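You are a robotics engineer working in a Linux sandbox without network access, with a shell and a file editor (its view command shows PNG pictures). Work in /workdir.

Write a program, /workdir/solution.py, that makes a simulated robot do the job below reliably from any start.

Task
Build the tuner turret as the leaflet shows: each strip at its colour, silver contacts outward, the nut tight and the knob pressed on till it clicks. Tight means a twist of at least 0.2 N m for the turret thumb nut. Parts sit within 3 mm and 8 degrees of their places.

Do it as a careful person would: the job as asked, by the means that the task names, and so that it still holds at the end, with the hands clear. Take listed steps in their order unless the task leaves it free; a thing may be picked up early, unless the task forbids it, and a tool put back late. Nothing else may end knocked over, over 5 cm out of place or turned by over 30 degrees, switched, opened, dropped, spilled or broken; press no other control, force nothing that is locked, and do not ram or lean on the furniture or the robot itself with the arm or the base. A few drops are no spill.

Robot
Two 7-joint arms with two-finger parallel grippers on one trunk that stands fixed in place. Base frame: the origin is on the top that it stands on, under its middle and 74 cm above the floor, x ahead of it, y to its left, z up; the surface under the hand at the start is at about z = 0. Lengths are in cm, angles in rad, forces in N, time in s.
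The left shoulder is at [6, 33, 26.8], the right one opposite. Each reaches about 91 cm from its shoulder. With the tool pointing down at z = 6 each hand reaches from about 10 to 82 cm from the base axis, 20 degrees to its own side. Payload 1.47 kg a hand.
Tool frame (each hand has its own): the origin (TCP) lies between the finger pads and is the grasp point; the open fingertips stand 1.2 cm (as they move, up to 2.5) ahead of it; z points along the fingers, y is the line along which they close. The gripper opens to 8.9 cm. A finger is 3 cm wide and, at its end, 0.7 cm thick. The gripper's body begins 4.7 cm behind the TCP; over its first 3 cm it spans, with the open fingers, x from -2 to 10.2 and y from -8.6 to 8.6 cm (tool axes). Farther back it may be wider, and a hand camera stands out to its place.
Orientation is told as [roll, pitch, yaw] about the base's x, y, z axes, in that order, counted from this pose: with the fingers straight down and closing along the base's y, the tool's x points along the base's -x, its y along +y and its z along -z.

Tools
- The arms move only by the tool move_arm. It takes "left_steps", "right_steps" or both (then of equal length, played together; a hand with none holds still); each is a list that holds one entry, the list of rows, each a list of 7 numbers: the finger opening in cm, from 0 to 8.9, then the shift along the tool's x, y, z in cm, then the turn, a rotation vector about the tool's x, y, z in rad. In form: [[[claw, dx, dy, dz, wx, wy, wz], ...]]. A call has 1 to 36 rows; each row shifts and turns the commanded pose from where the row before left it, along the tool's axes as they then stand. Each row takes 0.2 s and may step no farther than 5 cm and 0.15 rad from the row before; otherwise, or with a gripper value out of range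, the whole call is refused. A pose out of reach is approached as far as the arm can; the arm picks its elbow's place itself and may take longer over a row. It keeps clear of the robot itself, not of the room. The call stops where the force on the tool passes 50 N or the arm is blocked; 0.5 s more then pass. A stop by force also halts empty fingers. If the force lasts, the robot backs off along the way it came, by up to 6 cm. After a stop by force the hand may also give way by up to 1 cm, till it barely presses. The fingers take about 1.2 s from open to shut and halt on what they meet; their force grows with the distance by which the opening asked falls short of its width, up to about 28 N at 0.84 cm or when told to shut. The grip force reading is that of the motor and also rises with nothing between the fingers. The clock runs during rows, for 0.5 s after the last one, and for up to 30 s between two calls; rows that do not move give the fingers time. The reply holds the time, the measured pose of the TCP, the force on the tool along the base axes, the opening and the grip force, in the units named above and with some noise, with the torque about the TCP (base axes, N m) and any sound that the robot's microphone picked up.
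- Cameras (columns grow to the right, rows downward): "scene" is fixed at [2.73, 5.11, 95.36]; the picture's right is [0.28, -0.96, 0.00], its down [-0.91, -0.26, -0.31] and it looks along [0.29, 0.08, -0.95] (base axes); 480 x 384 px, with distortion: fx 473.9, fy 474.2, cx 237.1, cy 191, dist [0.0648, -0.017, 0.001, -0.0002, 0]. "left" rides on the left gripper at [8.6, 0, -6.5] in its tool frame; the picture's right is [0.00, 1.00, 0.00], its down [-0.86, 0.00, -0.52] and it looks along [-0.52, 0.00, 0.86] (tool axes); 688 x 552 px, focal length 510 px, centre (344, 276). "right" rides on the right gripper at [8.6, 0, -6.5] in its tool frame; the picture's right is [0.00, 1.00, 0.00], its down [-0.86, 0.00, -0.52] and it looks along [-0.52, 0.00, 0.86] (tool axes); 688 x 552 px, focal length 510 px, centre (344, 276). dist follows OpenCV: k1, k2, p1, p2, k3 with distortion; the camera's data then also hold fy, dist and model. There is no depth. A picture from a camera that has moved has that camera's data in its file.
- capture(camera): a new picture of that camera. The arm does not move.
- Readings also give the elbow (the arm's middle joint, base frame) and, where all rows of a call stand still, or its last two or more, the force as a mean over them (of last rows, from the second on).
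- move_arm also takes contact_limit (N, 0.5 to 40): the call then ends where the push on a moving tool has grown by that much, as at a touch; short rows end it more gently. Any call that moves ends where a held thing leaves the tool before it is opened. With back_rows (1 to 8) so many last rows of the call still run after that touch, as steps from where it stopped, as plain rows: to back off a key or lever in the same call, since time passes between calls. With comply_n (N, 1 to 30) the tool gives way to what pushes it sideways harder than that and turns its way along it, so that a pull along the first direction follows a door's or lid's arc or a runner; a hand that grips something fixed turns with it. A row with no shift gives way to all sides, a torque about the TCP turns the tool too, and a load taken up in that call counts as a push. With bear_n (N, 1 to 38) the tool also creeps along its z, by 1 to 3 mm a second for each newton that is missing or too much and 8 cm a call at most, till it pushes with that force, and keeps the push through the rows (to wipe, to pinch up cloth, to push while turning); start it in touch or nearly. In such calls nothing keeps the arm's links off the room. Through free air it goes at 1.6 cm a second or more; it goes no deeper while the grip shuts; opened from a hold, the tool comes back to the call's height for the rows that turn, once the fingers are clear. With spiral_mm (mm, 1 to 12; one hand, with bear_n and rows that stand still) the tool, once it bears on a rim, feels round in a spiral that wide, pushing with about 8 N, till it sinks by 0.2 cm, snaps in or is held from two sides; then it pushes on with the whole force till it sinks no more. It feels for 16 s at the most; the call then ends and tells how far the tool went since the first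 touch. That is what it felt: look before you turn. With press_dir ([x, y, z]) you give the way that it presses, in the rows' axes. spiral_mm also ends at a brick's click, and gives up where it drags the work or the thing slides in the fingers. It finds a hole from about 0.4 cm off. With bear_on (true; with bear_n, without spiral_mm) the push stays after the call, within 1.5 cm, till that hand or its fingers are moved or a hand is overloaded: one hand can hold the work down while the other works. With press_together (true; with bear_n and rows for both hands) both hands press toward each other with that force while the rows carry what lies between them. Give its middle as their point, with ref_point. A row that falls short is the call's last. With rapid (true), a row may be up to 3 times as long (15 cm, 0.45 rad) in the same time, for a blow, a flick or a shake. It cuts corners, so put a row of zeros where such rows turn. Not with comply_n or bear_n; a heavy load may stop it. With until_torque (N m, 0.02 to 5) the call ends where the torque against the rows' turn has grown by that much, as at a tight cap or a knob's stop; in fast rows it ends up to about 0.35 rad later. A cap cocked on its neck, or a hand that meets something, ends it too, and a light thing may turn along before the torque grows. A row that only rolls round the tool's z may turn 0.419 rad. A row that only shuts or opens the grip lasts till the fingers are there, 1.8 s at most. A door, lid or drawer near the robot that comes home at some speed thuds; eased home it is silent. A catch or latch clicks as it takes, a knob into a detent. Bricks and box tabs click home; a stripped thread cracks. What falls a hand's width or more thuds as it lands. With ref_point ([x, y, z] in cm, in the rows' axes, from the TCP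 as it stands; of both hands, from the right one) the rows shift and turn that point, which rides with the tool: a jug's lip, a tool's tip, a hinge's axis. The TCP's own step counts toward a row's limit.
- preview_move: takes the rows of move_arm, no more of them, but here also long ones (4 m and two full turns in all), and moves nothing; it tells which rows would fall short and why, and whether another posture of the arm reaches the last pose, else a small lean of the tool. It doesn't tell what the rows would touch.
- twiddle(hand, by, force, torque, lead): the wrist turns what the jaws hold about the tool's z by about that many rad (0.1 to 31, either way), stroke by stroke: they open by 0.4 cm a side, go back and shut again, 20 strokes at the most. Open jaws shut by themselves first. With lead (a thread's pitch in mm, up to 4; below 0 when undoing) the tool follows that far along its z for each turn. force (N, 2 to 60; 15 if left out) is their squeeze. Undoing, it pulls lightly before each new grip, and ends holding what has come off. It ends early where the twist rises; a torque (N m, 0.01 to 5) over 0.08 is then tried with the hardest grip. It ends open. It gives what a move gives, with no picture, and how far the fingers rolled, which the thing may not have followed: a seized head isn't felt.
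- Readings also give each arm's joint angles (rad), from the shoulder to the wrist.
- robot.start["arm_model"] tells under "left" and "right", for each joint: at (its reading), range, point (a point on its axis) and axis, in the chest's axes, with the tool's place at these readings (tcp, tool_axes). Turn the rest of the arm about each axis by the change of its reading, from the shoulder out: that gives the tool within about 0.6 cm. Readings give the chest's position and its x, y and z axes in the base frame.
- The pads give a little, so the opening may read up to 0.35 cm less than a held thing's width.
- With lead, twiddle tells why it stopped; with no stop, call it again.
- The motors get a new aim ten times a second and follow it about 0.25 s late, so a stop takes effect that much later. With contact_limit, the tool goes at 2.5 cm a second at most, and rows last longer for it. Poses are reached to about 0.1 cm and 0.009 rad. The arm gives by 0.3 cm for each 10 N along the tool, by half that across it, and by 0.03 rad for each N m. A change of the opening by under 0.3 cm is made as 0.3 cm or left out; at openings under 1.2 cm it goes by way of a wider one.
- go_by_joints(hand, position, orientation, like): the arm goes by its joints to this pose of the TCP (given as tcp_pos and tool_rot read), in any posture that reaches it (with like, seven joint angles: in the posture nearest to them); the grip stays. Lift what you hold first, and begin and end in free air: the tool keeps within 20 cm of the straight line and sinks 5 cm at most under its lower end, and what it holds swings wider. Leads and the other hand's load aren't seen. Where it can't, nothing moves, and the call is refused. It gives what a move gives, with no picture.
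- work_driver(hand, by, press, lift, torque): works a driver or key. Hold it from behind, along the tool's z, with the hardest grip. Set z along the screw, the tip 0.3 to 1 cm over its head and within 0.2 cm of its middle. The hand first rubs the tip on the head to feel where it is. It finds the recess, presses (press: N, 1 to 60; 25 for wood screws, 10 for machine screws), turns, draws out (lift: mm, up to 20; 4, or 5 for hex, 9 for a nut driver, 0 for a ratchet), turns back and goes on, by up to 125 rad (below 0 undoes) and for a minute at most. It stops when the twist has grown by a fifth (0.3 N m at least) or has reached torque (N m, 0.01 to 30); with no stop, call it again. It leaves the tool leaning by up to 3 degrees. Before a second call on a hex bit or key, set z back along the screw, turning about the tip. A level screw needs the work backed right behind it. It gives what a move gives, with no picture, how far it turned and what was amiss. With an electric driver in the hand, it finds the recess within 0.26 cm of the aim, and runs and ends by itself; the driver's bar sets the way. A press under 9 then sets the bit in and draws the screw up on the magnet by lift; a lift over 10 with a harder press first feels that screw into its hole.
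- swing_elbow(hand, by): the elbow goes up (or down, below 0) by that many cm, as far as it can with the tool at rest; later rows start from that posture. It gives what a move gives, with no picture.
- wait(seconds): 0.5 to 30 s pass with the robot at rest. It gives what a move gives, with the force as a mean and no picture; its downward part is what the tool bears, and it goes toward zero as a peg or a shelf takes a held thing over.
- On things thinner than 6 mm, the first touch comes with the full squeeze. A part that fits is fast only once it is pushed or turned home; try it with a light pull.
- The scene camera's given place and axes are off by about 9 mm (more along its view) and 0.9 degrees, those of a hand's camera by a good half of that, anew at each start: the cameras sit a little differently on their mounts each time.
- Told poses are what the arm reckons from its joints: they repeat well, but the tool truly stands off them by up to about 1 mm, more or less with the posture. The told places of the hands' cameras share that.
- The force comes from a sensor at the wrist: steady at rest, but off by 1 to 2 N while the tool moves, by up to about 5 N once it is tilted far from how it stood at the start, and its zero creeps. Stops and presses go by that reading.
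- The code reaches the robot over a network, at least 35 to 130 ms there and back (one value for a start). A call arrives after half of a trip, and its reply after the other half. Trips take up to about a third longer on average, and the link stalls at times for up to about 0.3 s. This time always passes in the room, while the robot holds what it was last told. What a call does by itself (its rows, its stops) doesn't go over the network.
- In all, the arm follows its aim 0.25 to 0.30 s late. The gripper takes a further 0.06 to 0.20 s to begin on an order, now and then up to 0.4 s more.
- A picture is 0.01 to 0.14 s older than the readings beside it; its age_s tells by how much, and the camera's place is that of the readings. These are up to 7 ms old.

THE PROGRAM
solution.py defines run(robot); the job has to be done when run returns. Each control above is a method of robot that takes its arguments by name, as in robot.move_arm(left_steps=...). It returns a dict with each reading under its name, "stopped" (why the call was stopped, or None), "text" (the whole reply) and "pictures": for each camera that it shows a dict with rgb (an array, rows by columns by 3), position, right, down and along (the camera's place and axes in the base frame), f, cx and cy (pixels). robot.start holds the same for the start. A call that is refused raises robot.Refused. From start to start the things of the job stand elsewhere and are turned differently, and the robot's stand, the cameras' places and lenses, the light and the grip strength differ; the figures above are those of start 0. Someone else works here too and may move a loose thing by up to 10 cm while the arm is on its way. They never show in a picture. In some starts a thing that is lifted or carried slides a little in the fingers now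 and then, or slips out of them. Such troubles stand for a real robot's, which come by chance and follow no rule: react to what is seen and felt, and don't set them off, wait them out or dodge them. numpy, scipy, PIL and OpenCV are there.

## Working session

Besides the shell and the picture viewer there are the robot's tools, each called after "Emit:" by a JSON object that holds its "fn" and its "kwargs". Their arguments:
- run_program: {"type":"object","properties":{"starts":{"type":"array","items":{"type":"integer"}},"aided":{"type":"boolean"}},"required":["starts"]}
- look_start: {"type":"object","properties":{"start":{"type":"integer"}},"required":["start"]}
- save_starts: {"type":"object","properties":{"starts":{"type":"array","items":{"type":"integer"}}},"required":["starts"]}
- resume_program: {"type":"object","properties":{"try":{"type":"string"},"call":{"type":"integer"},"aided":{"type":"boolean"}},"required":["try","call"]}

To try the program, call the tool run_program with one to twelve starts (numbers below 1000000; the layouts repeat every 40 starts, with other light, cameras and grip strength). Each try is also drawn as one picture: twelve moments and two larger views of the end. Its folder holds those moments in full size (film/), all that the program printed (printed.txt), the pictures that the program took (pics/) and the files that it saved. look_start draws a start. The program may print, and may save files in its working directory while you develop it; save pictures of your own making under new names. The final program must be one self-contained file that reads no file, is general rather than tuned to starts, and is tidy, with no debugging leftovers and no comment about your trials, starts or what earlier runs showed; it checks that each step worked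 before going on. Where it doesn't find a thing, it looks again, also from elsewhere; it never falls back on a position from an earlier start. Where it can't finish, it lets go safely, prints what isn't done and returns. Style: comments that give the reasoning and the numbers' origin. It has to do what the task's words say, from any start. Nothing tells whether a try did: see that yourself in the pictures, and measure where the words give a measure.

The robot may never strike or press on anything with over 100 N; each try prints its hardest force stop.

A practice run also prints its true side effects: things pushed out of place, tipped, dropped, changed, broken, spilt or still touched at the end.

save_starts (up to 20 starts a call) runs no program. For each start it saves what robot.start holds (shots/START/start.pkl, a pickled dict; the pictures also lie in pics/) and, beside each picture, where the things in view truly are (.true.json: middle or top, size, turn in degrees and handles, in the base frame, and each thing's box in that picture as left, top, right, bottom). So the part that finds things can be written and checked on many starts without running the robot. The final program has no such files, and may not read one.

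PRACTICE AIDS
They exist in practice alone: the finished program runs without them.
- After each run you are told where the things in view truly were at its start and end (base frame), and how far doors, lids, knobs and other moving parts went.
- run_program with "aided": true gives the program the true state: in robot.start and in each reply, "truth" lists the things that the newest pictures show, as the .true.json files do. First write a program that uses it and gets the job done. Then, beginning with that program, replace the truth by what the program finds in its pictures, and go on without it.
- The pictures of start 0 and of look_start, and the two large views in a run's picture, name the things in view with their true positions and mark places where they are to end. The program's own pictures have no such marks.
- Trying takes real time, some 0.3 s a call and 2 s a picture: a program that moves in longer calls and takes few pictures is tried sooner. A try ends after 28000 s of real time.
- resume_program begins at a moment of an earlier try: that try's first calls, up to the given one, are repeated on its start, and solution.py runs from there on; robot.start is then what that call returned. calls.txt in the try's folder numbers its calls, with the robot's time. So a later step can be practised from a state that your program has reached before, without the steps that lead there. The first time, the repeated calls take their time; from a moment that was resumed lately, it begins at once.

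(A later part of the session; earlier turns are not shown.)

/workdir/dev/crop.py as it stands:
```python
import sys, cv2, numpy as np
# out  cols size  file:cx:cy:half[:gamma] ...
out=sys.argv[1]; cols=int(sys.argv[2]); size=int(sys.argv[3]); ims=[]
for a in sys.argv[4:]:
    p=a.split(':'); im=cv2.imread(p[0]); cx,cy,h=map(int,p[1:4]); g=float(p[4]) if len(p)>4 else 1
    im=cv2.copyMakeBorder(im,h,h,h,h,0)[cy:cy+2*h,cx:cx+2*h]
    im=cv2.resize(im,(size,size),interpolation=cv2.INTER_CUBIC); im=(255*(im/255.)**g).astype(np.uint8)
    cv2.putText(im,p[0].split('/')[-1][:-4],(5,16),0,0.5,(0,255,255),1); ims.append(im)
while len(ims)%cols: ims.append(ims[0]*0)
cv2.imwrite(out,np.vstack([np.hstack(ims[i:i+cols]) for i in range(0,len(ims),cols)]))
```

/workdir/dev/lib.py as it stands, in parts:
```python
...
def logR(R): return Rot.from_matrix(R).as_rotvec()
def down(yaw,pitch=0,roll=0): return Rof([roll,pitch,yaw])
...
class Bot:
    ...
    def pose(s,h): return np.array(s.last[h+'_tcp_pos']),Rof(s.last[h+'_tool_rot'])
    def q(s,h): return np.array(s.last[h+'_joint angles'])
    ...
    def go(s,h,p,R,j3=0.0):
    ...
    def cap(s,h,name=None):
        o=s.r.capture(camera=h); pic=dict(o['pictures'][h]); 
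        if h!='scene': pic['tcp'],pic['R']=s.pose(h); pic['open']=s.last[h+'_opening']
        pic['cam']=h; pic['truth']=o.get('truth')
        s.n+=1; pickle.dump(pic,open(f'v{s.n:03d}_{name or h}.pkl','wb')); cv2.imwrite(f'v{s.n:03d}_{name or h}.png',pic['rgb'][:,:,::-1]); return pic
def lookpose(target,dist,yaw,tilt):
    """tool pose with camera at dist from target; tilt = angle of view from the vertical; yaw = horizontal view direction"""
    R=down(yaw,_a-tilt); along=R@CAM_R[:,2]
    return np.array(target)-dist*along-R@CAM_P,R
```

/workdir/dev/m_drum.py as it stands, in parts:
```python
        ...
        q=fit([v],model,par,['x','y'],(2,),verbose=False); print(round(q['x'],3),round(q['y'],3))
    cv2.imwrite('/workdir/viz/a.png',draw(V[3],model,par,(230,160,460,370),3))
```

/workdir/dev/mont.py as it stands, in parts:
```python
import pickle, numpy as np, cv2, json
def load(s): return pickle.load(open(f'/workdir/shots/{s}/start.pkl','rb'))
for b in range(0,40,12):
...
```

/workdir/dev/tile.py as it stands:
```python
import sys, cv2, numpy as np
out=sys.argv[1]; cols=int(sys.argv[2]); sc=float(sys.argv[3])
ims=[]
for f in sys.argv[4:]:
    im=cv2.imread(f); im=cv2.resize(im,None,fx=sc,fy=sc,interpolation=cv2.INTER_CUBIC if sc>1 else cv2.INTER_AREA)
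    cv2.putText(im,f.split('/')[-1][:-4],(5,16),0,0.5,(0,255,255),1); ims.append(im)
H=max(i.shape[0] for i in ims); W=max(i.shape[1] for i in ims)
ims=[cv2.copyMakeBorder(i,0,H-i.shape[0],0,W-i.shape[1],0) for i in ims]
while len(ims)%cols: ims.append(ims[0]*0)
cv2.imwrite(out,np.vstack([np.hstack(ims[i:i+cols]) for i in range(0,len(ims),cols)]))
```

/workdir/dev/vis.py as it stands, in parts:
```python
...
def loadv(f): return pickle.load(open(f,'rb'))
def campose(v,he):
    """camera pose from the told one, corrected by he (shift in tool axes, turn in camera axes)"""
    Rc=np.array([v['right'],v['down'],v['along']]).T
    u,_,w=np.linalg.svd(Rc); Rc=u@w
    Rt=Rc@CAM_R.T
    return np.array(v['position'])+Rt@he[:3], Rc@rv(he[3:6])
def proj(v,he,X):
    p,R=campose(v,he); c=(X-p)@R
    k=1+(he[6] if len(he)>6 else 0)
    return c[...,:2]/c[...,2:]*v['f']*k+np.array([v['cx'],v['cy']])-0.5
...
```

View /workdir/viz/b.png

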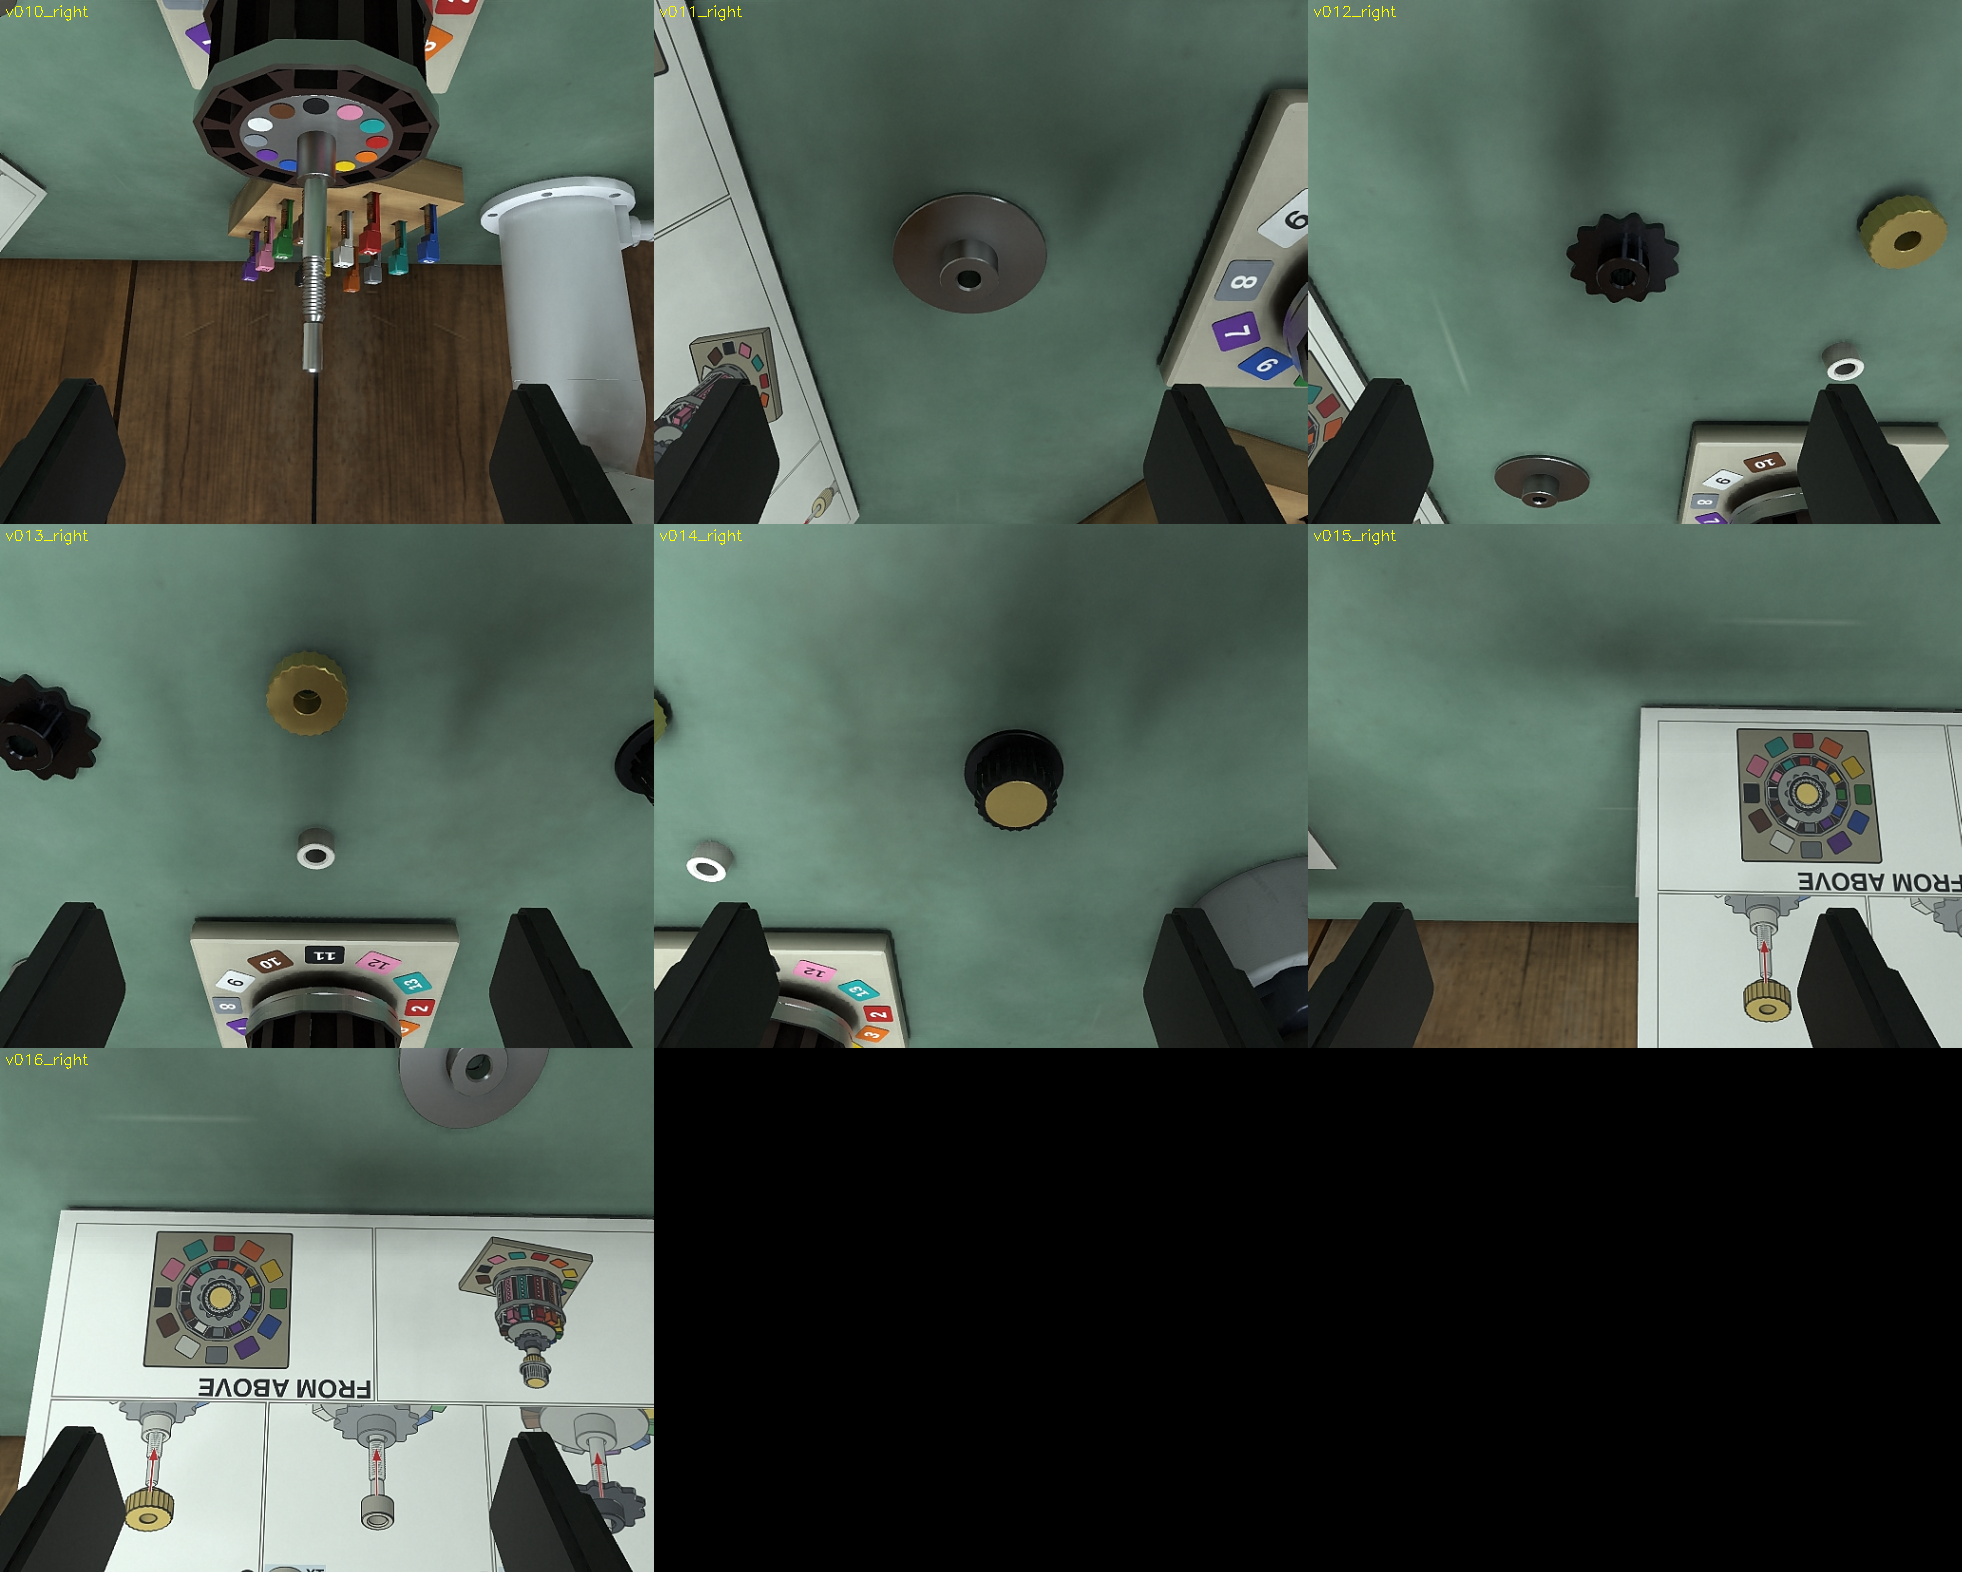

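```bash
cd /workdir; sed -i "s/p=a.split(':'); im=cv2.imread(p\[0\])/p=a.split(':'); p[0]=sorted(__import__('glob').glob(p[0]))[0]; im=cv2.imread(p[0])/" dev/crop.py; P=runs/006_start0; rm viz/b.png; python3 dev/crop.py viz/b.png 3 560 "$P/v007*.png:344:340:110:0.6" "$P/v008*.png:344:276:130:0.6" "$P/v009*.png:344:276:130:0.6" "$P/v010*.png:344:276:130:0.6" "$P/v008*.png:344:276:344:0.5" "$P/v010*.png:344:276:344:0.5"; grep -m1 "stopped in row 15" $P/printed.txt | grep -o "stopped.*"
```

```text
stopped in row 15 (left hand): the force on the tool changed by as much as was asked; the commanded pose now lies on the row's line, as far along as the tool got ["stopped in row 15 (left hand): the force on the tool changed by as much as was asked; the commanded pose now lies on the row's line, as far along as the tool got"]
```

View /workdir/viz/b.png

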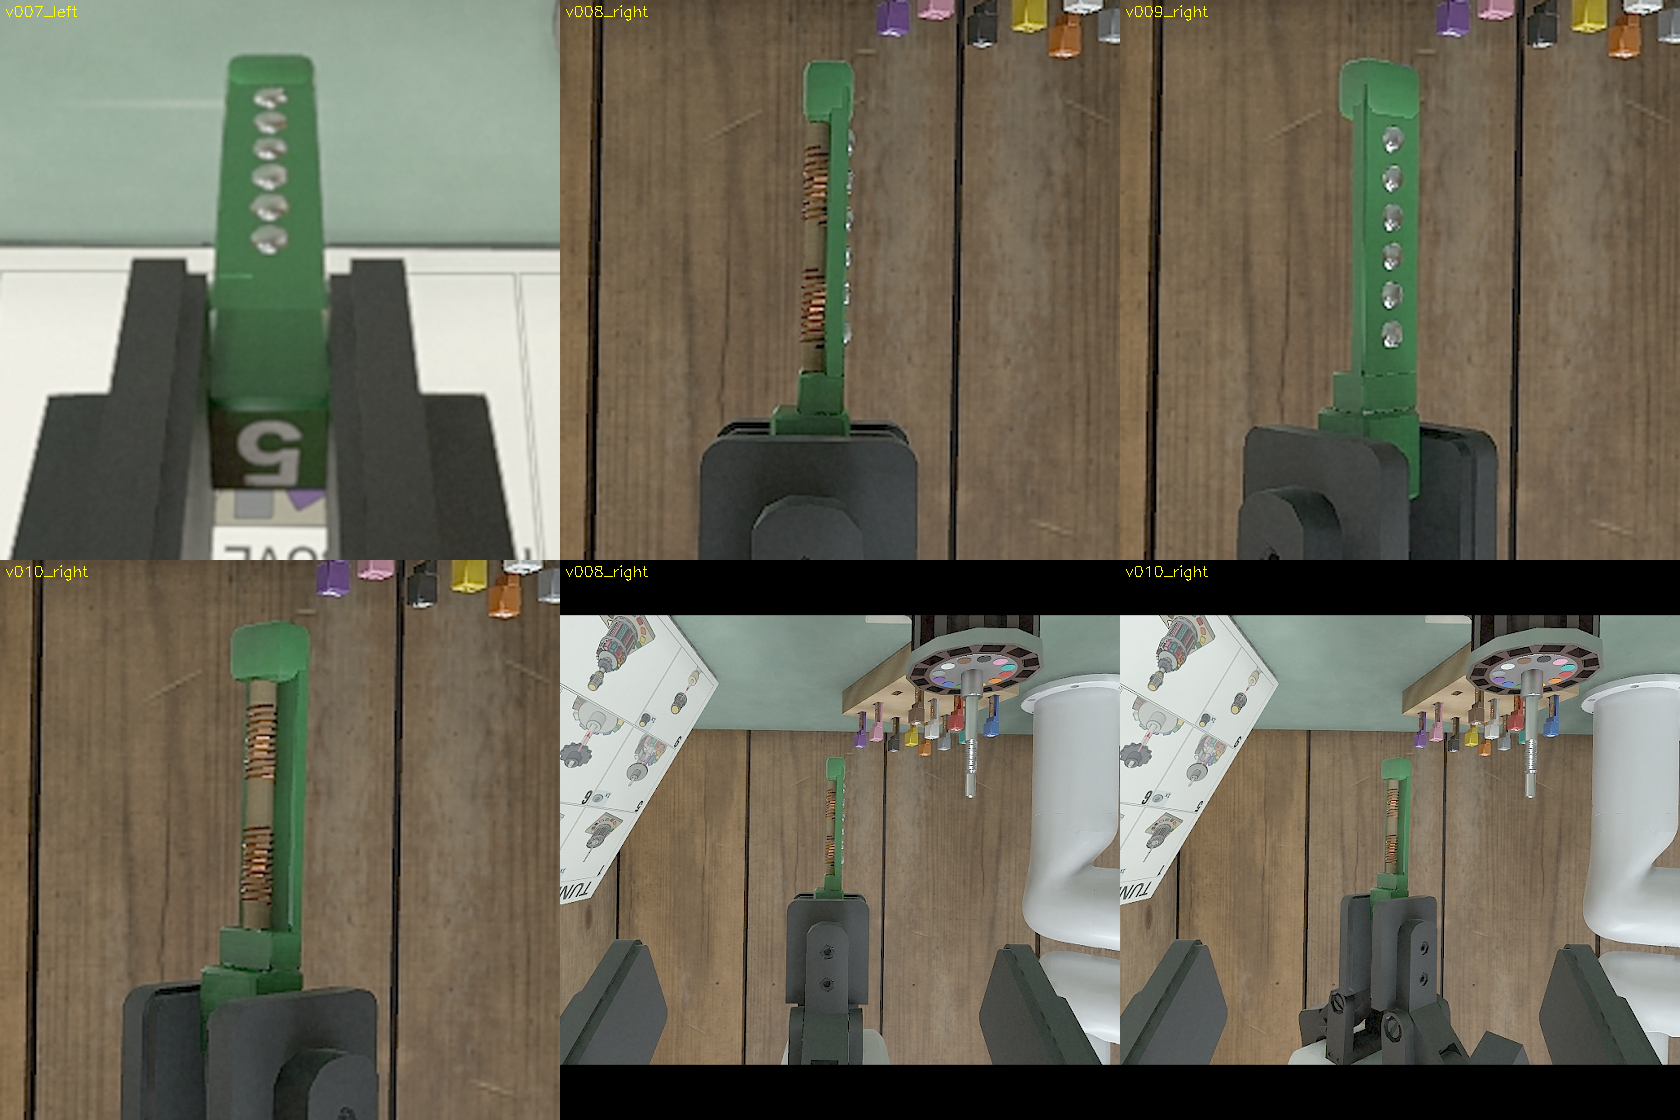

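```bash
cd /workdir/dev; cat > maps.py <<'E'
from vis import *
def projany(v,X):
    R=np.array([v['right'],v['down'],v['along']]).T; c=(X-np.array(v['position']))@R
    u=c[...,:2]/np.maximum(c[...,2:],1e-3); r2=(u**2).sum(-1,keepdims=True); ok=(c[...,2]>1)&(r2[...,0]<3)
    if 'dist' in v: k=v['dist']; u=u*(1+k[0]*r2+k[1]*r2**2+k[4]*r2**3)
    return u*[v['f'],v.get('fy',v['f'])]+[v['cx']-.5,v['cy']-.5],ok
S=3
xs=80-np.arange(95*S)/S; ys=85-np.arange(130*S)/S
X=np.stack([*np.meshgrid(xs,ys,indexing='ij'),np.zeros((len(xs),len(ys)))],-1)
ims=[]
sel=[int(a) for a in sys.argv[1:]]
for s in sel:
    d=loadv(f'/workdir/shots/{s}/start.pkl'); out=np.zeros(X.shape,np.uint8)
    for c in['scene','left']:
        v=d['pictures'][c]; px,ok=projany(v,X); px=px.astype(np.float32); h,w=v['rgb'].shape[:2]
        ok&=(px[...,0]>0)&(px[...,0]<w-1)&(px[...,1]>0)&(px[...,1]<(h-1 if c=='scene' else 360))
        out[ok]=cv2.remap(cv2.GaussianBlur(v['rgb'],(0,0),0.6 if c=='scene' else 1.2),px[...,0],px[...,1],cv2.INTER_LINEAR)[ok]
    out=(255*(out[:,:,::-1]/255.)**0.7).astype(np.uint8).copy()
    for x in range(0,80,20):
        for y in range(-40,85,20): cv2.circle(out,(int((85-y)*S),int((80-x)*S)),1,(0,0,255),-1)
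    cv2.putText(out,str(s),(5,20),0,0.7,(0,255,255),2); ims.append(out)
cv2.imwrite('/workdir/viz/a.png',np.vstack([np.hstack(ims[i:i+5]) for i in range(0,len(ims),5)]))
E
python3 maps.py 0 1 2 4 6 9 13 16 17 21 23 25 27 29 31 33 35 37 38 39
```

```text
(no output)
```

View /workdir/viz/a.png

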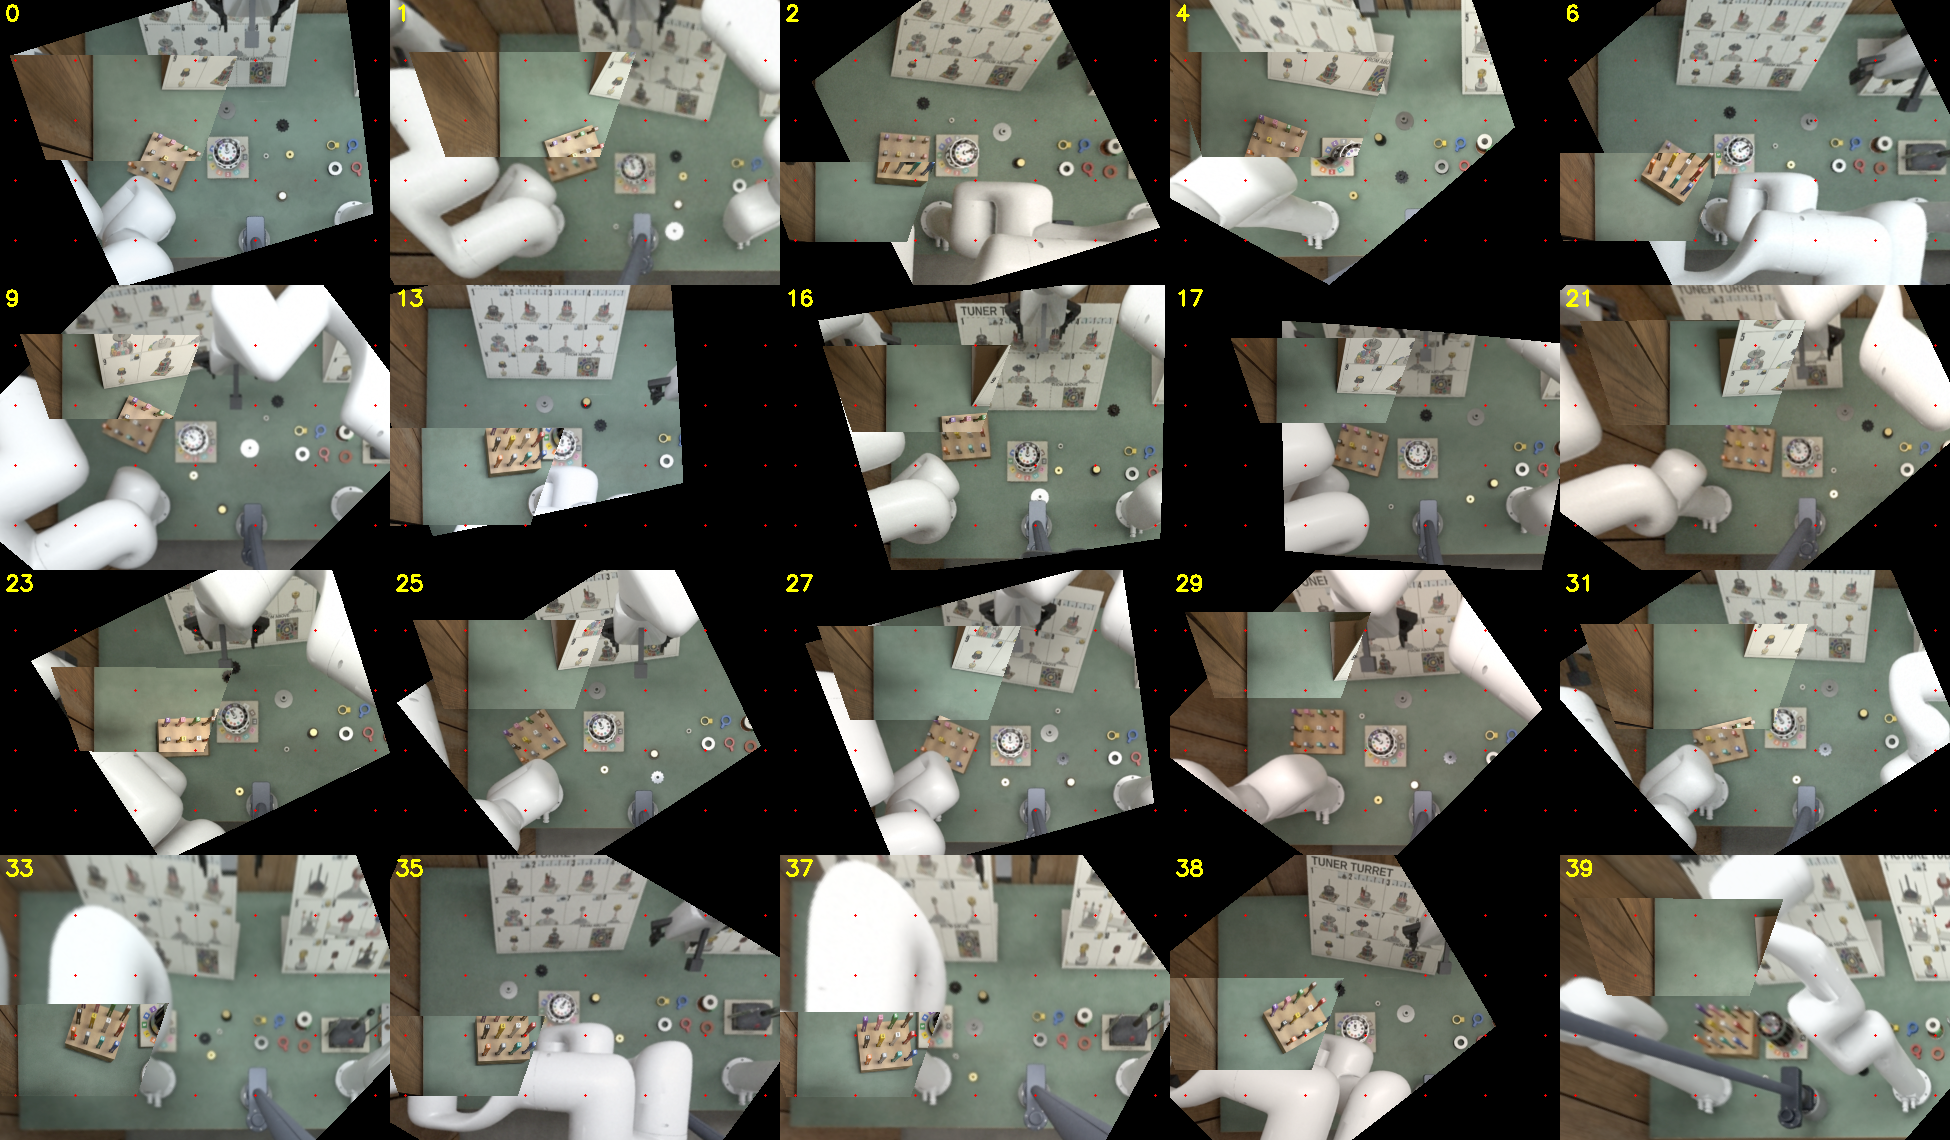

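```bash
cd /workdir; cat > solution.py <<'E'
import sys; sys.path.insert(0,'/workdir/dev')
from lib import *
def run(robot):
    b=Bot(robot)
    b.go('right',[40,-33,30],down(0))
    b.go('left',[36,33,25],down(0))
    seen=set()
    def ok(h,p,R):
        p0,R0=b.pose(h)
        t=robot.preview_move(**{h+'_steps':[[[2.8,*map(float,R0.T@(np.array(p)-p0)),*map(float,logR(R0.T@R))]]]})['text']
        import re
        k=re.sub(r'[-\d.]+','#',t)
        if k not in seen: seen.add(k); out.append(t)
        return '+' if 'fall short' not in t else 'o' if 'another posture of the arm reaches' in t else '.'
    out=[]; t0=time.time()
    for z in (8.75,):
      for az in (-45,0,50):
        for cam in (0,90,135,180):
            a=np.radians(az)
            print('z',z,'az',az,'cam',cam,' '.join(ok('left',[6+r*np.cos(a),33+r*np.sin(a),z],down(a+np.radians(cam)+np.pi)) for r in(10,11,12,13,14,16,18,20,23)),round(time.time()-t0))
    for z in (2.8,):
      for az in (0,45,90):
        for cam in (0,90):
            a=np.radians(az)
            print('mast z',z,'az',az,'cam',cam,' '.join(ok('left',[r*np.cos(a),r*np.sin(a),z],down(a+np.radians(cam)+np.pi)) for r in(8,9,10,11,12,13,14,16,18)),round(time.time()-t0))
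    for o in out: print(o)
    b.go('left',[36,38,25],down(1.57,-0.6)); b.cap('left')
    b.go('left',[46,38,25],down(1.57,-0.6)); b.cap('left')
E
```

```text
(no output)
```

Emit:
{"fn": "run_program", "kwargs": {"starts": [0]}}

```text
start 0: the program ran to its end; ended at 17 s after 168 calls; force stops 0; side effects: none; picture: runs/007_start0/film.png
truly, at the start (base frame, cm): red channel strip middle [23.5, 24.4, 3.9], turned -115.0 degrees; orange channel strip middle [24.0, 37.4, 3.9], turned -115.0 degrees; yellow channel strip middle [26.8, 31.7, 3.9], turned -115.0 degrees; green channel strip middle [29.7, 26.0, 3.9], turned -115.0 degrees; blue channel strip middle [18.9, 26.5, 3.9], turned -115.0 degrees; purple channel strip middle [33.1, 33.2, 3.9], turned -115.0 degrees; grey channel strip middle [22.3, 33.8, 3.9], turned -115.0 degrees; white channel strip middle [25.1, 28.1, 3.9], turned -115.0 degrees; brown channel strip middle [28.0, 22.3, 3.9], turned -115.0 degrees; black channel strip middle [28.5, 35.3, 3.9], turned -115.0 degrees; pink channel strip middle [31.4, 29.6, 3.9], turned -115.0 degrees; teal channel strip middle [20.6, 30.2, 3.9], turned -115.0 degrees; retaining plate middle [42.8, 8.1, 0.7], turned 145.0 degrees; detent star middle [37.6, -10.2, 0.6], turned 19.0 degrees; nylon collar middle [27.4, -4.5, 0.5], turned -37.0 degrees; turret thumb nut middle [27.7, -12.3, 0.7], turned 65.0 degrees
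truly, at the end (base frame, cm): red channel strip middle [23.5, 24.4, 3.9], turned -115.0 degrees; orange channel strip middle [24.0, 37.4, 3.9], turned -115.0 degrees; yellow channel strip middle [26.8, 31.7, 3.9], turned -115.0 degrees; green channel strip middle [29.7, 26.0, 3.9], turned -115.0 degrees; blue channel strip middle [18.9, 26.5, 3.9], turned -115.0 degrees; purple channel strip middle [33.1, 33.2, 3.9], turned -115.0 degrees; grey channel strip middle [22.3, 33.8, 3.9], turned -115.0 degrees; white channel strip middle [25.1, 28.1, 3.9], turned -115.0 degrees; brown channel strip middle [28.0, 22.3, 3.9], turned -115.0 degrees; black channel strip middle [28.5, 35.3, 3.9], turned -115.0 degrees; pink channel strip middle [31.4, 29.6, 3.9], turned -115.0 degrees; teal channel strip middle [20.6, 30.2, 3.9], turned -115.0 degrees; retaining plate middle [42.8, 8.1, 0.7], turned 145.0 degrees; detent star middle [37.6, -10.2, 0.6], turned 19.0 degrees; nylon collar middle [27.4, -4.5, 0.5], turned -37.0 degrees; turret thumb nut middle [27.7, -12.3, 0.7], turned 65.0 degrees
.166, -0.618, 0.141, 2.522, 0.082, 1.232, 3.065] el=[-6.38, 30.2, 53.7]  
z 8.75 az -45 cam 0 . . . o o o o o o 2
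z 8.75 az -45 cam 90 . . . . . o o + + 4
z 8.75 az -45 cam 135 . . . o o o o + + 6
z 8.75 az -45 cam 180 . . . . . . o + + 8
z 8.75 az 0 cam 0 . . o o o o o o o 10
z 8.75 az 0 cam 90 . . . . . + + + + 11
z 8.75 az 0 cam 135 . . . o o o o + + 12
z 8.75 az 0 cam 180 . . . . . . o + + 14
z 8.75 az 50 cam 0 . . o o o + + + + 15
z 8.75 az 50 cam 90 . . . . . + + + + 17
z 8.75 az 50 cam 135 . . . o o + + + + 18
z 8.75 az 50 cam 180 . . . . . . o + + 19
mast z 2.8 az 0 cam 0 o o o o o o o o o 22
mast z 2.8 az 0 cam 90 . . . . + + + + + 23
mast z 2.8 az 45 cam 0 + + + + + + + + + 24
mast z 2.8 az 45 cam 90 . . . . o o o o o 27
mast z 2.8 az 90 cam 0 o o o o o o o o . 30
mast z 2.8 az 90 cam 90 . . . . o o o o o 32
left hand would fall short: row 1 (row 1: the arm would meet the robot's body; short by 17.8 cm and 1.449 rad; no clear posture reaches the last pose from here; it does with the tool turned by [0.192, 0.192, 0.0] rad about the base axes)
left hand would fall short: row 1 (row 1: the arm would meet the robot's body; short by 17.2 cm and 1.449 rad; another posture of the arm reaches the last pose)
left hand would fall short: row 1 (row 1: the arm would meet the robot's body; short by 9.1 cm and 0.733 rad; no clear posture reaches the last pose from here)
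every row is in reach
left hand would fall short: row 1 (row 1: joint 2, 7 at its end (1 is at the shoulder); short by 15.8 cm and 1.92 rad; no clear posture reaches the last pose from here; it does with the tool turned by [0.0, 0.262, 0.0] rad about the base axes)
left hand would fall short: row 1 (row 1: joint 2, 7 at its end (1 is at the shoulder); short by 14.9 cm and 1.937 rad; another posture of the arm reaches the last pose)
left hand would fall short: row 1 (row 1: joint 4 at its end (1 is at the shoulder); short by 0.8 cm and 0.035 rad; another posture of the arm reaches the last pose)
go like=[ 0.259 -0.532  0.     2.539 -0.594  1.35  -1.115] t=16.2 left p=[35.97, 38.04, 24.96] r=[0.007, -0.6, 1.567] F=[-0.7, -0.3, -0.7] T=[0.09, -0.09, -0.06] o=8.88 g=0.1 q=[0.278, -0.527, -0.016, 2.536, -0.599, 1.36, -1.11] el=[-3.82, 35.89, 54.79]  
go like=[ 0.187 -0.182  0.     2.246 -0.621  1.267 -1.136] t=17.4 left p=[46.02, 38.0, 24.91] r=[0.007, -0.6, 1.569] F=[-0.7, -0.1, -0.7] T=[0.05, -0.08, -0.07] o=8.88 g=0.0 q=[0.195, -0.178, -0.007, 2.243, -0.62, 1.274, -1.136] el=[6.0, 32.97, 56.6]
```

```bash
cd /workdir/dev; python3 - <<'E'
from vis import *
a,b=[loadv(f'/workdir/runs/007_start0/v00{i}_left.pkl') for i in(1,2)]
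he=np.zeros(7)
for y in np.arange(52,72,1.):
    X=np.stack(np.meshgrid(np.arange(36,46,.1),[y],np.arange(5,25,.1)),-1)[0]
    g=[]
    for v in(a,b):
        px=proj(v,he,X).astype(np.float32); im=cv2.remap(v['rgb'][...,0].astype(np.float32),px[...,0],px[...,1],1); g.append(im-cv2.GaussianBlur(im,(0,0),6))
    print(y,round(np.corrcoef(g[0].ravel(),g[1].ravel())[0,1],2),end=' | ')
print()
for s in range(40):
    d=loadv(f'/workdir/shots/{s}/start.pkl')
    T={}
    for c in ['scene','left','right']:
        for t in json.load(open(f'/workdir/shots/{s}/pics/000_{c}.true.json'))['things']: T[t['name']]=t
    P=np.array([t['centre'][:2] for n,t in T.items() if 'strip' in n and 'block' not in n])
    if len(P)==0: continue
    dl=np.linalg.norm(P-[6,33],axis=1); dr=np.linalg.norm(P-[6,-33],axis=1)
    i=np.argmin(dl)
    print(s,'minL %.1f(R %.0f) maxR %.0f'%(dl.min(),dr[i],dr.max()),'el',d['left_elbow'][1],end=' ; ')
E
cd ..; cat > solution.py <<'E'
import sys; sys.path.insert(0,'/workdir/dev')
from lib import *
def run(robot):
    b=Bot(robot)
    rng=np.random.default_rng(int(abs(robot.start['pictures']['scene']['position'][0]*100)))
    b.go('right',[45,-50,40],down(0.5))
    n=0
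    while n<14:
        a=rng.uniform(-1.3,0.1); r=rng.uniform(22,40)
        p=[6+r*np.cos(a),33+r*np.sin(a),rng.uniform(24,36)]
        if b.go('left',p,down(rng.uniform(-3,3),rng.uniform(-.4,.4),rng.uniform(-.4,.4)),j3=rng.uniform(-.6,.3)):
            n+=1
            for c in('scene','right'):
                if c=='right': 
                    if n==1 or n==8: b.go('right',*lookpose([15,22,35],72,1.95 if n==1 else 1.7,1.57 if n==1 else 1.3))
                pic=robot.capture(camera=c)['pictures'][c]
                pickle.dump((pic,b.q('left'),b.last['left_opening']),open(f'arm{n:02d}{c}.pkl','wb'))
E
```

```text
52.0 0.02 | 53.0 -0.1 | 54.0 -0.14 | 55.0 0.22 | 56.0 0.62 | 57.0 0.01 | 58.0 -0.2 | 59.0 -0.03 | 60.0 0.02 | 61.0 0.04 | 62.0 -0.1 | 63.0 -0.16 | 64.0 -0.12 | 65.0 0.07 | 66.0 0.1 | 67.0 0.01 | 68.0 -0.06 | 69.0 -0.02 | 70.0 -0.03 | 71.0 -0.08 | 
0 minL 14.4(R 61) maxR 73 el 22.51 ; 1 minL 15.9(R 64) maxR 70 el 19.39 ; 2 minL 16.6(R 74) maxR 88 el 19.7 ; 3 minL 20.2(R 66) maxR 70 el 15.6 ; 4 minL 25.8(R 80) maxR 92 el 26.8 ; 5 minL 13.9(R 67) maxR 73 el 17.49 ; 6 minL 15.1(R 79) maxR 90 el 19.79 ; 7 minL 12.1(R 64) maxR 71 el 22.29 ; 8 minL 12.9(R 67) maxR 71 el 18.62 ; 9 minL 20.1(R 70) maxR 82 el 25.3 ; 10 minL 17.2(R 61) maxR 65 el 25.48 ; 11 minL 17.8(R 67) maxR 74 el 22.2 ; 12 minL 15.3(R 70) maxR 75 el 20.41 ; 13 minL 13.6(R 72) maxR 87 el 20.09 ; 14 minL 14.0(R 64) maxR 70 el 16.5 ; 15 minL 15.0(R 68) maxR 72 el 9.39 ; 16 minL 18.6(R 65) maxR 69 el 23.59 ; 17 minL 16.1(R 64) maxR 64 el 18.71 ; 18 minL 18.2(R 68) maxR 73 el 21.59 ; 19 minL 15.1(R 56) maxR 68 el 9.1 ; 20 minL 15.7(R 65) maxR 67 el 18.89 ; 21 minL 15.6(R 61) maxR 63 el 23.41 ; 22 minL 14.9(R 63) maxR 68 el 15.8 ; 23 minL 12.1(R 65) maxR 68 el 11.48 ; 24 minL 19.3(R 61) maxR 73 el 19.31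 ; 25 minL 12.2(R 72) maxR 79 el 28.91 ; 26 minL 15.2(R 68) maxR 70 el 14.6 ; 27 minL 11.9(R 62) maxR 70 el 24.61 ; 28 minL 23.2(R 71) maxR 75 el 20.21 ; 29 minL 15.5(R 67) maxR 77 el 31.61 ; 30 minL 19.2(R 63) maxR 75 el 21.41 ; 31 minL 11.6(R 64) maxR 72 el 22.91 ; 32 minL 15.7(R 66) maxR 73 el 26.5 ; 33 minL 18.3(R 83) maxR 95 el 19.89 ; 34 minL 18.9(R 68) maxR 75 el 22.91 ; 35 minL 11.9(R 76) maxR 89 el 19.79 ; 36 minL 15.5(R 66) maxR 72 el 28.6 ; 37 minL 12.6(R 78) maxR 92 el 19.71 ; 38 minL 16.6(R 75) maxR 87 el 20.9 ; 39 minL 12.5(R 66) maxR 68 el 28.21 ; 
```

Emit:
{"fn": "run_program", "kwargs": {"starts": [3]}}

```text
start 3: the program ran to its end; ended at 52 s after 45 calls; force stops 0; side effects: none; picture: runs/008_start3/film.png
truly, at the start (base frame, cm): red channel strip middle [31.1, 17.9, 3.9], turned -89.0 degrees; orange channel strip middle [25.9, 29.8, 3.9], turned -89.0 degrees; yellow channel strip middle [31.0, 25.9, 3.9], turned -89.0 degrees; green channel strip middle [36.0, 22.0, 3.9], turned -89.0 degrees; blue channel strip middle [26.1, 17.8, 3.9], turned -89.0 degrees; purple channel strip middle [35.9, 30.0, 3.9], turned -89.0 degrees; grey channel strip middle [26.0, 25.8, 3.9], turned -89.0 degrees; white channel strip middle [31.0, 21.9, 3.9], turned -89.0 degrees; brown channel strip middle [36.1, 18.0, 3.9], turned -89.0 degrees; black channel strip middle [30.9, 29.9, 3.9], turned -89.0 degrees; pink channel strip middle [36.0, 26.0, 3.9], turned -89.0 degrees; teal channel strip middle [26.0, 21.8, 3.9], turned -89.0 degrees; retaining plate middle [33.9, -16.8, 0.7], turned 45.0 degrees; detent star middle [36.6, -5.6, 0.6], turned -156.0 degrees; nylon collar middle [12.4, -23.5, 0.5], turned -132.0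 degrees; turret thumb nut middle [22.4, -14.1, 0.7], turned -145.0 degrees
truly, at the end (base frame, cm): red channel strip middle [31.1, 17.9, 3.9], turned -89.0 degrees; orange channel strip middle [25.9, 29.8, 3.9], turned -89.0 degrees; yellow channel strip middle [31.0, 25.9, 3.9], turned -89.0 degrees; green channel strip middle [36.0, 22.0, 3.9], turned -89.0 degrees; blue channel strip middle [26.1, 17.8, 3.9], turned -89.0 degrees; purple channel strip middle [35.9, 30.0, 3.9], turned -89.0 degrees; grey channel strip middle [26.0, 25.8, 3.9], turned -89.0 degrees; white channel strip middle [31.0, 21.9, 3.9], turned -89.0 degrees; brown channel strip middle [36.1, 18.0, 3.9], turned -89.0 degrees; black channel strip middle [30.9, 29.9, 3.9], turned -89.0 degrees; pink channel strip middle [36.0, 26.0, 3.9], turned -89.0 degrees; teal channel strip middle [26.0, 21.8, 3.9], turned -89.0 degrees; retaining plate middle [33.9, -16.8, 0.7], turned 45.0 degrees; detent star middle [36.6, -5.6, 0.6], turned -156.0 degrees; nylon collar middle [12.4, -23.5, 0.5], turned -132.0 degrees; turret thumb nut middle [22.4, -14.1, 0.7], turned -145.0 degrees
93 -0.444  2.423 -0.272  1.158 -1.192] t=45.2 left p=[27.35, 10.2, 28.93] r=[-0.087, -0.175, -2.529] F=[-0.3, 0.2, 0.4] T=[-0.03, -0.06, 0.0] o=8.87 g=0.1 q=[0.763, -0.464, -0.045, 2.292, 0.129, 1.442, 1.304] el=[0.1, 38.98, 55.3] stopped (left hand): the arm was blocked (forearm on something outside); the commanded pose is now the measured one ['the left forearm leant on something, up to 46 N', 'head pan, tilt: [-0.072, 1.094]', 'hardest press of base, trunk or arm so far: 56 N', 'stops so far: 4', 'stopped (left hand): the arm was blocked (forearm on something outside); the commanded pose is now the measured one']
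go like=[ 0.535 -0.64  -0.075  2.446 -0.195  1.535  2.381] t=47.2 left p=[27.42, 10.66, 28.71] r=[-0.099, -0.157, -2.478] F=[-0.3, 0.1, 0.1] T=[-0.02, -0.05, -0.01] o=8.87 g=0.2 q=[0.639, -0.473, 0.054, 2.302, 0.155, 1.447, 1.311] el=[-1.11, 38.0, 55.29] stopped (left hand): the arm was blocked; the commanded pose is now the measured one ['the left forearm leant on something, up to 44 N', 'head pan, tilt: [-0.072, 1.094]', 'hardest press of base, trunk or arm so far: 56 N', 'stops so far: 5', 'stopped (left hand): the arm was blocked; the commanded pose is now the measured one']
go like=[ 0.094 -0.885  0.185  2.52   0.513  1.473  2.923] t=49.7 left p=[27.1, 12.37, 29.81] r=[-0.126, -0.178, -1.913] F=[-0.5, 0.2, 0.5] T=[-0.03, -0.07, 0.0] o=8.87 g=0.1 q=[0.431, -0.588, 0.136, 2.361, 0.276, 1.459, 1.716] el=[-5.09, 37.28, 54.1] stopped (left hand): the arm was blocked (forearm on something outside); the commanded pose is now the measured one ['the left forearm leant on something, up to 34 N', 'head pan, tilt: [-0.072, 1.094]', 'hardest press of base, trunk or arm so far: 56 N', 'stops so far: 6', 'stopped (left hand): the arm was blocked (forearm on something outside); the commanded pose is now the measured one']
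go like=[ 1.259 -0.992  0.118  2.597 -0.257  1.48   1.556] t=51.7 left p=[25.71, 12.35, 29.6] r=[-0.105, -0.131, -2.012] F=[-0.4, 0.3, 0.3] T=[-0.04, -0.05, 0.0] o=8.87 g=0.0 q=[0.429, -0.628, 0.188, 2.382, 0.255, 1.471, 1.663] el=[-6.29, 37.5, 53.49] stopped (left hand): the arm was blocked (forearm on something outside); the commanded pose is now the measured one ['the left forearm leant on something, up to 61 N', 'head pan, tilt: [-0.072, 1.094]', 'hardest press of base, trunk or arm so far: 56 N', 'stops so far: 7', 'stopped (left hand): the arm was blocked (forearm on something outside); the commanded pose is now the measured one']
```

```bash
cd /workdir; P=runs/008_start3; sed 's/F=.*q=/q=/; s/\[.head pan.*//' $P/printed.txt | cut -c1-290 | head -13; python3 dev/tile.py viz/a.png 4 0.7 $P/pics/*scene.png $P/pics/*right.png; ls $P/pics/*.png | wc -l; python3 - <<'E'
import pickle
for s in range(40):
    d=pickle.load(open(f'/workdir/shots/{s}/start.pkl','rb'))
    if 'head pan, tilt' in d: print(s,d['head pan, tilt'],d['pictures']['scene']['position'],end=';')
E
```

```text
go like=[-0.411 -0.152  0.     1.712 -0.     1.581  2.231] t=6.3 right p=[45.05, -49.98, 40.0] r=[0.0, -0.002, 0.501] q=[-0.358, -0.152, -0.047, 1.712, -0.005, 1.58, 2.236] el=[6.61, -33.51, 56.61]  
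go like=[ 0.383 -0.246  0.192  1.915 -0.095  1.758 -0.372] t=10.5 left p=[35.05, 16.8, 35.06] r=[-0.028, -0.321, 2.215] q=[0.368, -0.246, 0.204, 1.915, -0.091, 1.758, -0.375] el=[3.6, 32.8, 56.51]  
go like=[-0.567 -0.01   0.     1.794  0.654  2.176  0.768] t=13.1 right p=[37.98, -35.58, 39.04] r=[0.0, -1.028, 1.95] q=[-0.354, -0.009, -0.213, 1.794, 0.654, 2.175, 0.771] el=[10.19, -35.69, 56.2]  
go like=[ 0.059 -0.826 -0.256  2.639  0.157  1.076 -2.027] t=15.8 left p=[36.82, 34.03, 28.07] r=[-0.352, 0.208, 1.276] q=[0.059, -0.827, -0.26, 2.639, 0.157, 1.075, -2.03] el=[-12.0, 35.4, 50.39]  
go like=[-0.414 -1.058  0.215  2.611  0.598  1.399  1.137] t=20.4 left p=[32.52, 26.44, 32.53] r=[0.338, -0.298, -1.716] q=[-0.401, -1.056, 0.208, 2.611, 0.592, 1.393, 1.145] el=[-14.71, 23.01, 45.71]  
go like=[ 0.357 -0.393 -0.257  2.257  0.003  1.5    2.214] t=22.6 left p=[36.48, 29.37, 27.27] r=[-0.248, 0.059, -1.065] q=[0.363, -0.391, -0.264, 2.255, 0.002, 1.499, 2.215] el=[0.38, 36.61, 55.79]  
go like=[ 2.044 -0.686 -0.454  2.368 -0.66   1.382  2.943] t=24.7 left p=[36.17, 27.56, 27.38] r=[-0.213, 0.079, -1.119] q=[0.349, -0.401, -0.18, 2.267, -0.005, 1.487, 2.224] el=[-0.02, 36.19, 55.79] stopped (left hand): the arm was blocked (forearm on something outside); the commanded pos
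go like=[ 1.33  -0.81  -0.055  2.616 -0.386  1.521  0.864] t=27.3 left p=[33.68, 24.32, 27.15] r=[-0.19, 0.087, -1.52] q=[0.372, -0.463, -0.047, 2.325, -0.03, 1.487, 1.967] el=[-1.69, 36.28, 55.4] stopped (left hand): the arm was blocked (forearm on something outside); the commanded pose i
go like=[ 0.604 -0.392 -0.088  2.297  0.086  1.497 -2.596] t=33.3 left p=[30.58, 16.44, 26.23] r=[0.042, 0.283, 0.04] q=[0.639, -0.391, -0.115, 2.297, 0.073, 1.496, -2.585] el=[1.31, 37.31, 55.91]  
go like=[ 1.693 -0.556 -0.482  2.406 -0.433  1.354  1.033] t=35.5 left p=[29.4, 14.65, 26.05] r=[0.21, 0.103, 0.642] q=[0.819, -0.419, -0.155, 2.318, -0.017, 1.464, -1.824] el=[1.69, 38.82, 55.69] stopped (left hand): the arm was blocked; the commanded pose is now the measured one ['the le
go like=[-0.959 -0.414  0.     1.575  0.644  2.582  0.93 ] t=37.4 right p=[22.52, -36.12, 55.48] r=[-0.006, -0.754, 1.7] q=[-0.922, -0.419, -0.024, 1.578, 0.644, 2.571, 0.948] el=[1.6, -27.39, 55.72]  ['the left forearm leant on something, up to 20 N', 'head pan, tilt: [-0.072, 1.094]', 'h
go like=[ 1.168  0.018 -0.544  1.912 -0.008  1.618  1.31 ] t=41.8 left p=[36.8, 11.11, 25.65] r=[-0.396, -0.087, -2.437] q=[0.995, 0.017, -0.372, 1.911, -0.009, 1.62, 1.311] el=[10.5, 29.49, 56.01]  ['the left forearm leant on something, up to 13 N', 'head pan, tilt: [-0.072, 1.094]', 'har
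go like=[ 0.745 -0.454  0.049  2.273  0.218  1.5    1.828] t=43.3 left p=[23.51, 7.78, 29.34] r=[-0.22, -0.136, -2.049] q=[0.763, -0.457, 0.038, 2.274, 0.211, 1.496, 1.84] el=[-0.09, 38.49, 55.38]  
31
3 [-0.072, 1.094] [-9.08 -0.49 77.71];19 [0.222, 1.161] [-9.76  1.41 77.28];32 [0.168, 1.173] [-9.8   1.06 77.19];33 [0.784, 1.119] [-11.23   4.76  77.55];37 [1.056, 1.166] [-12.88   5.52  77.24];
```

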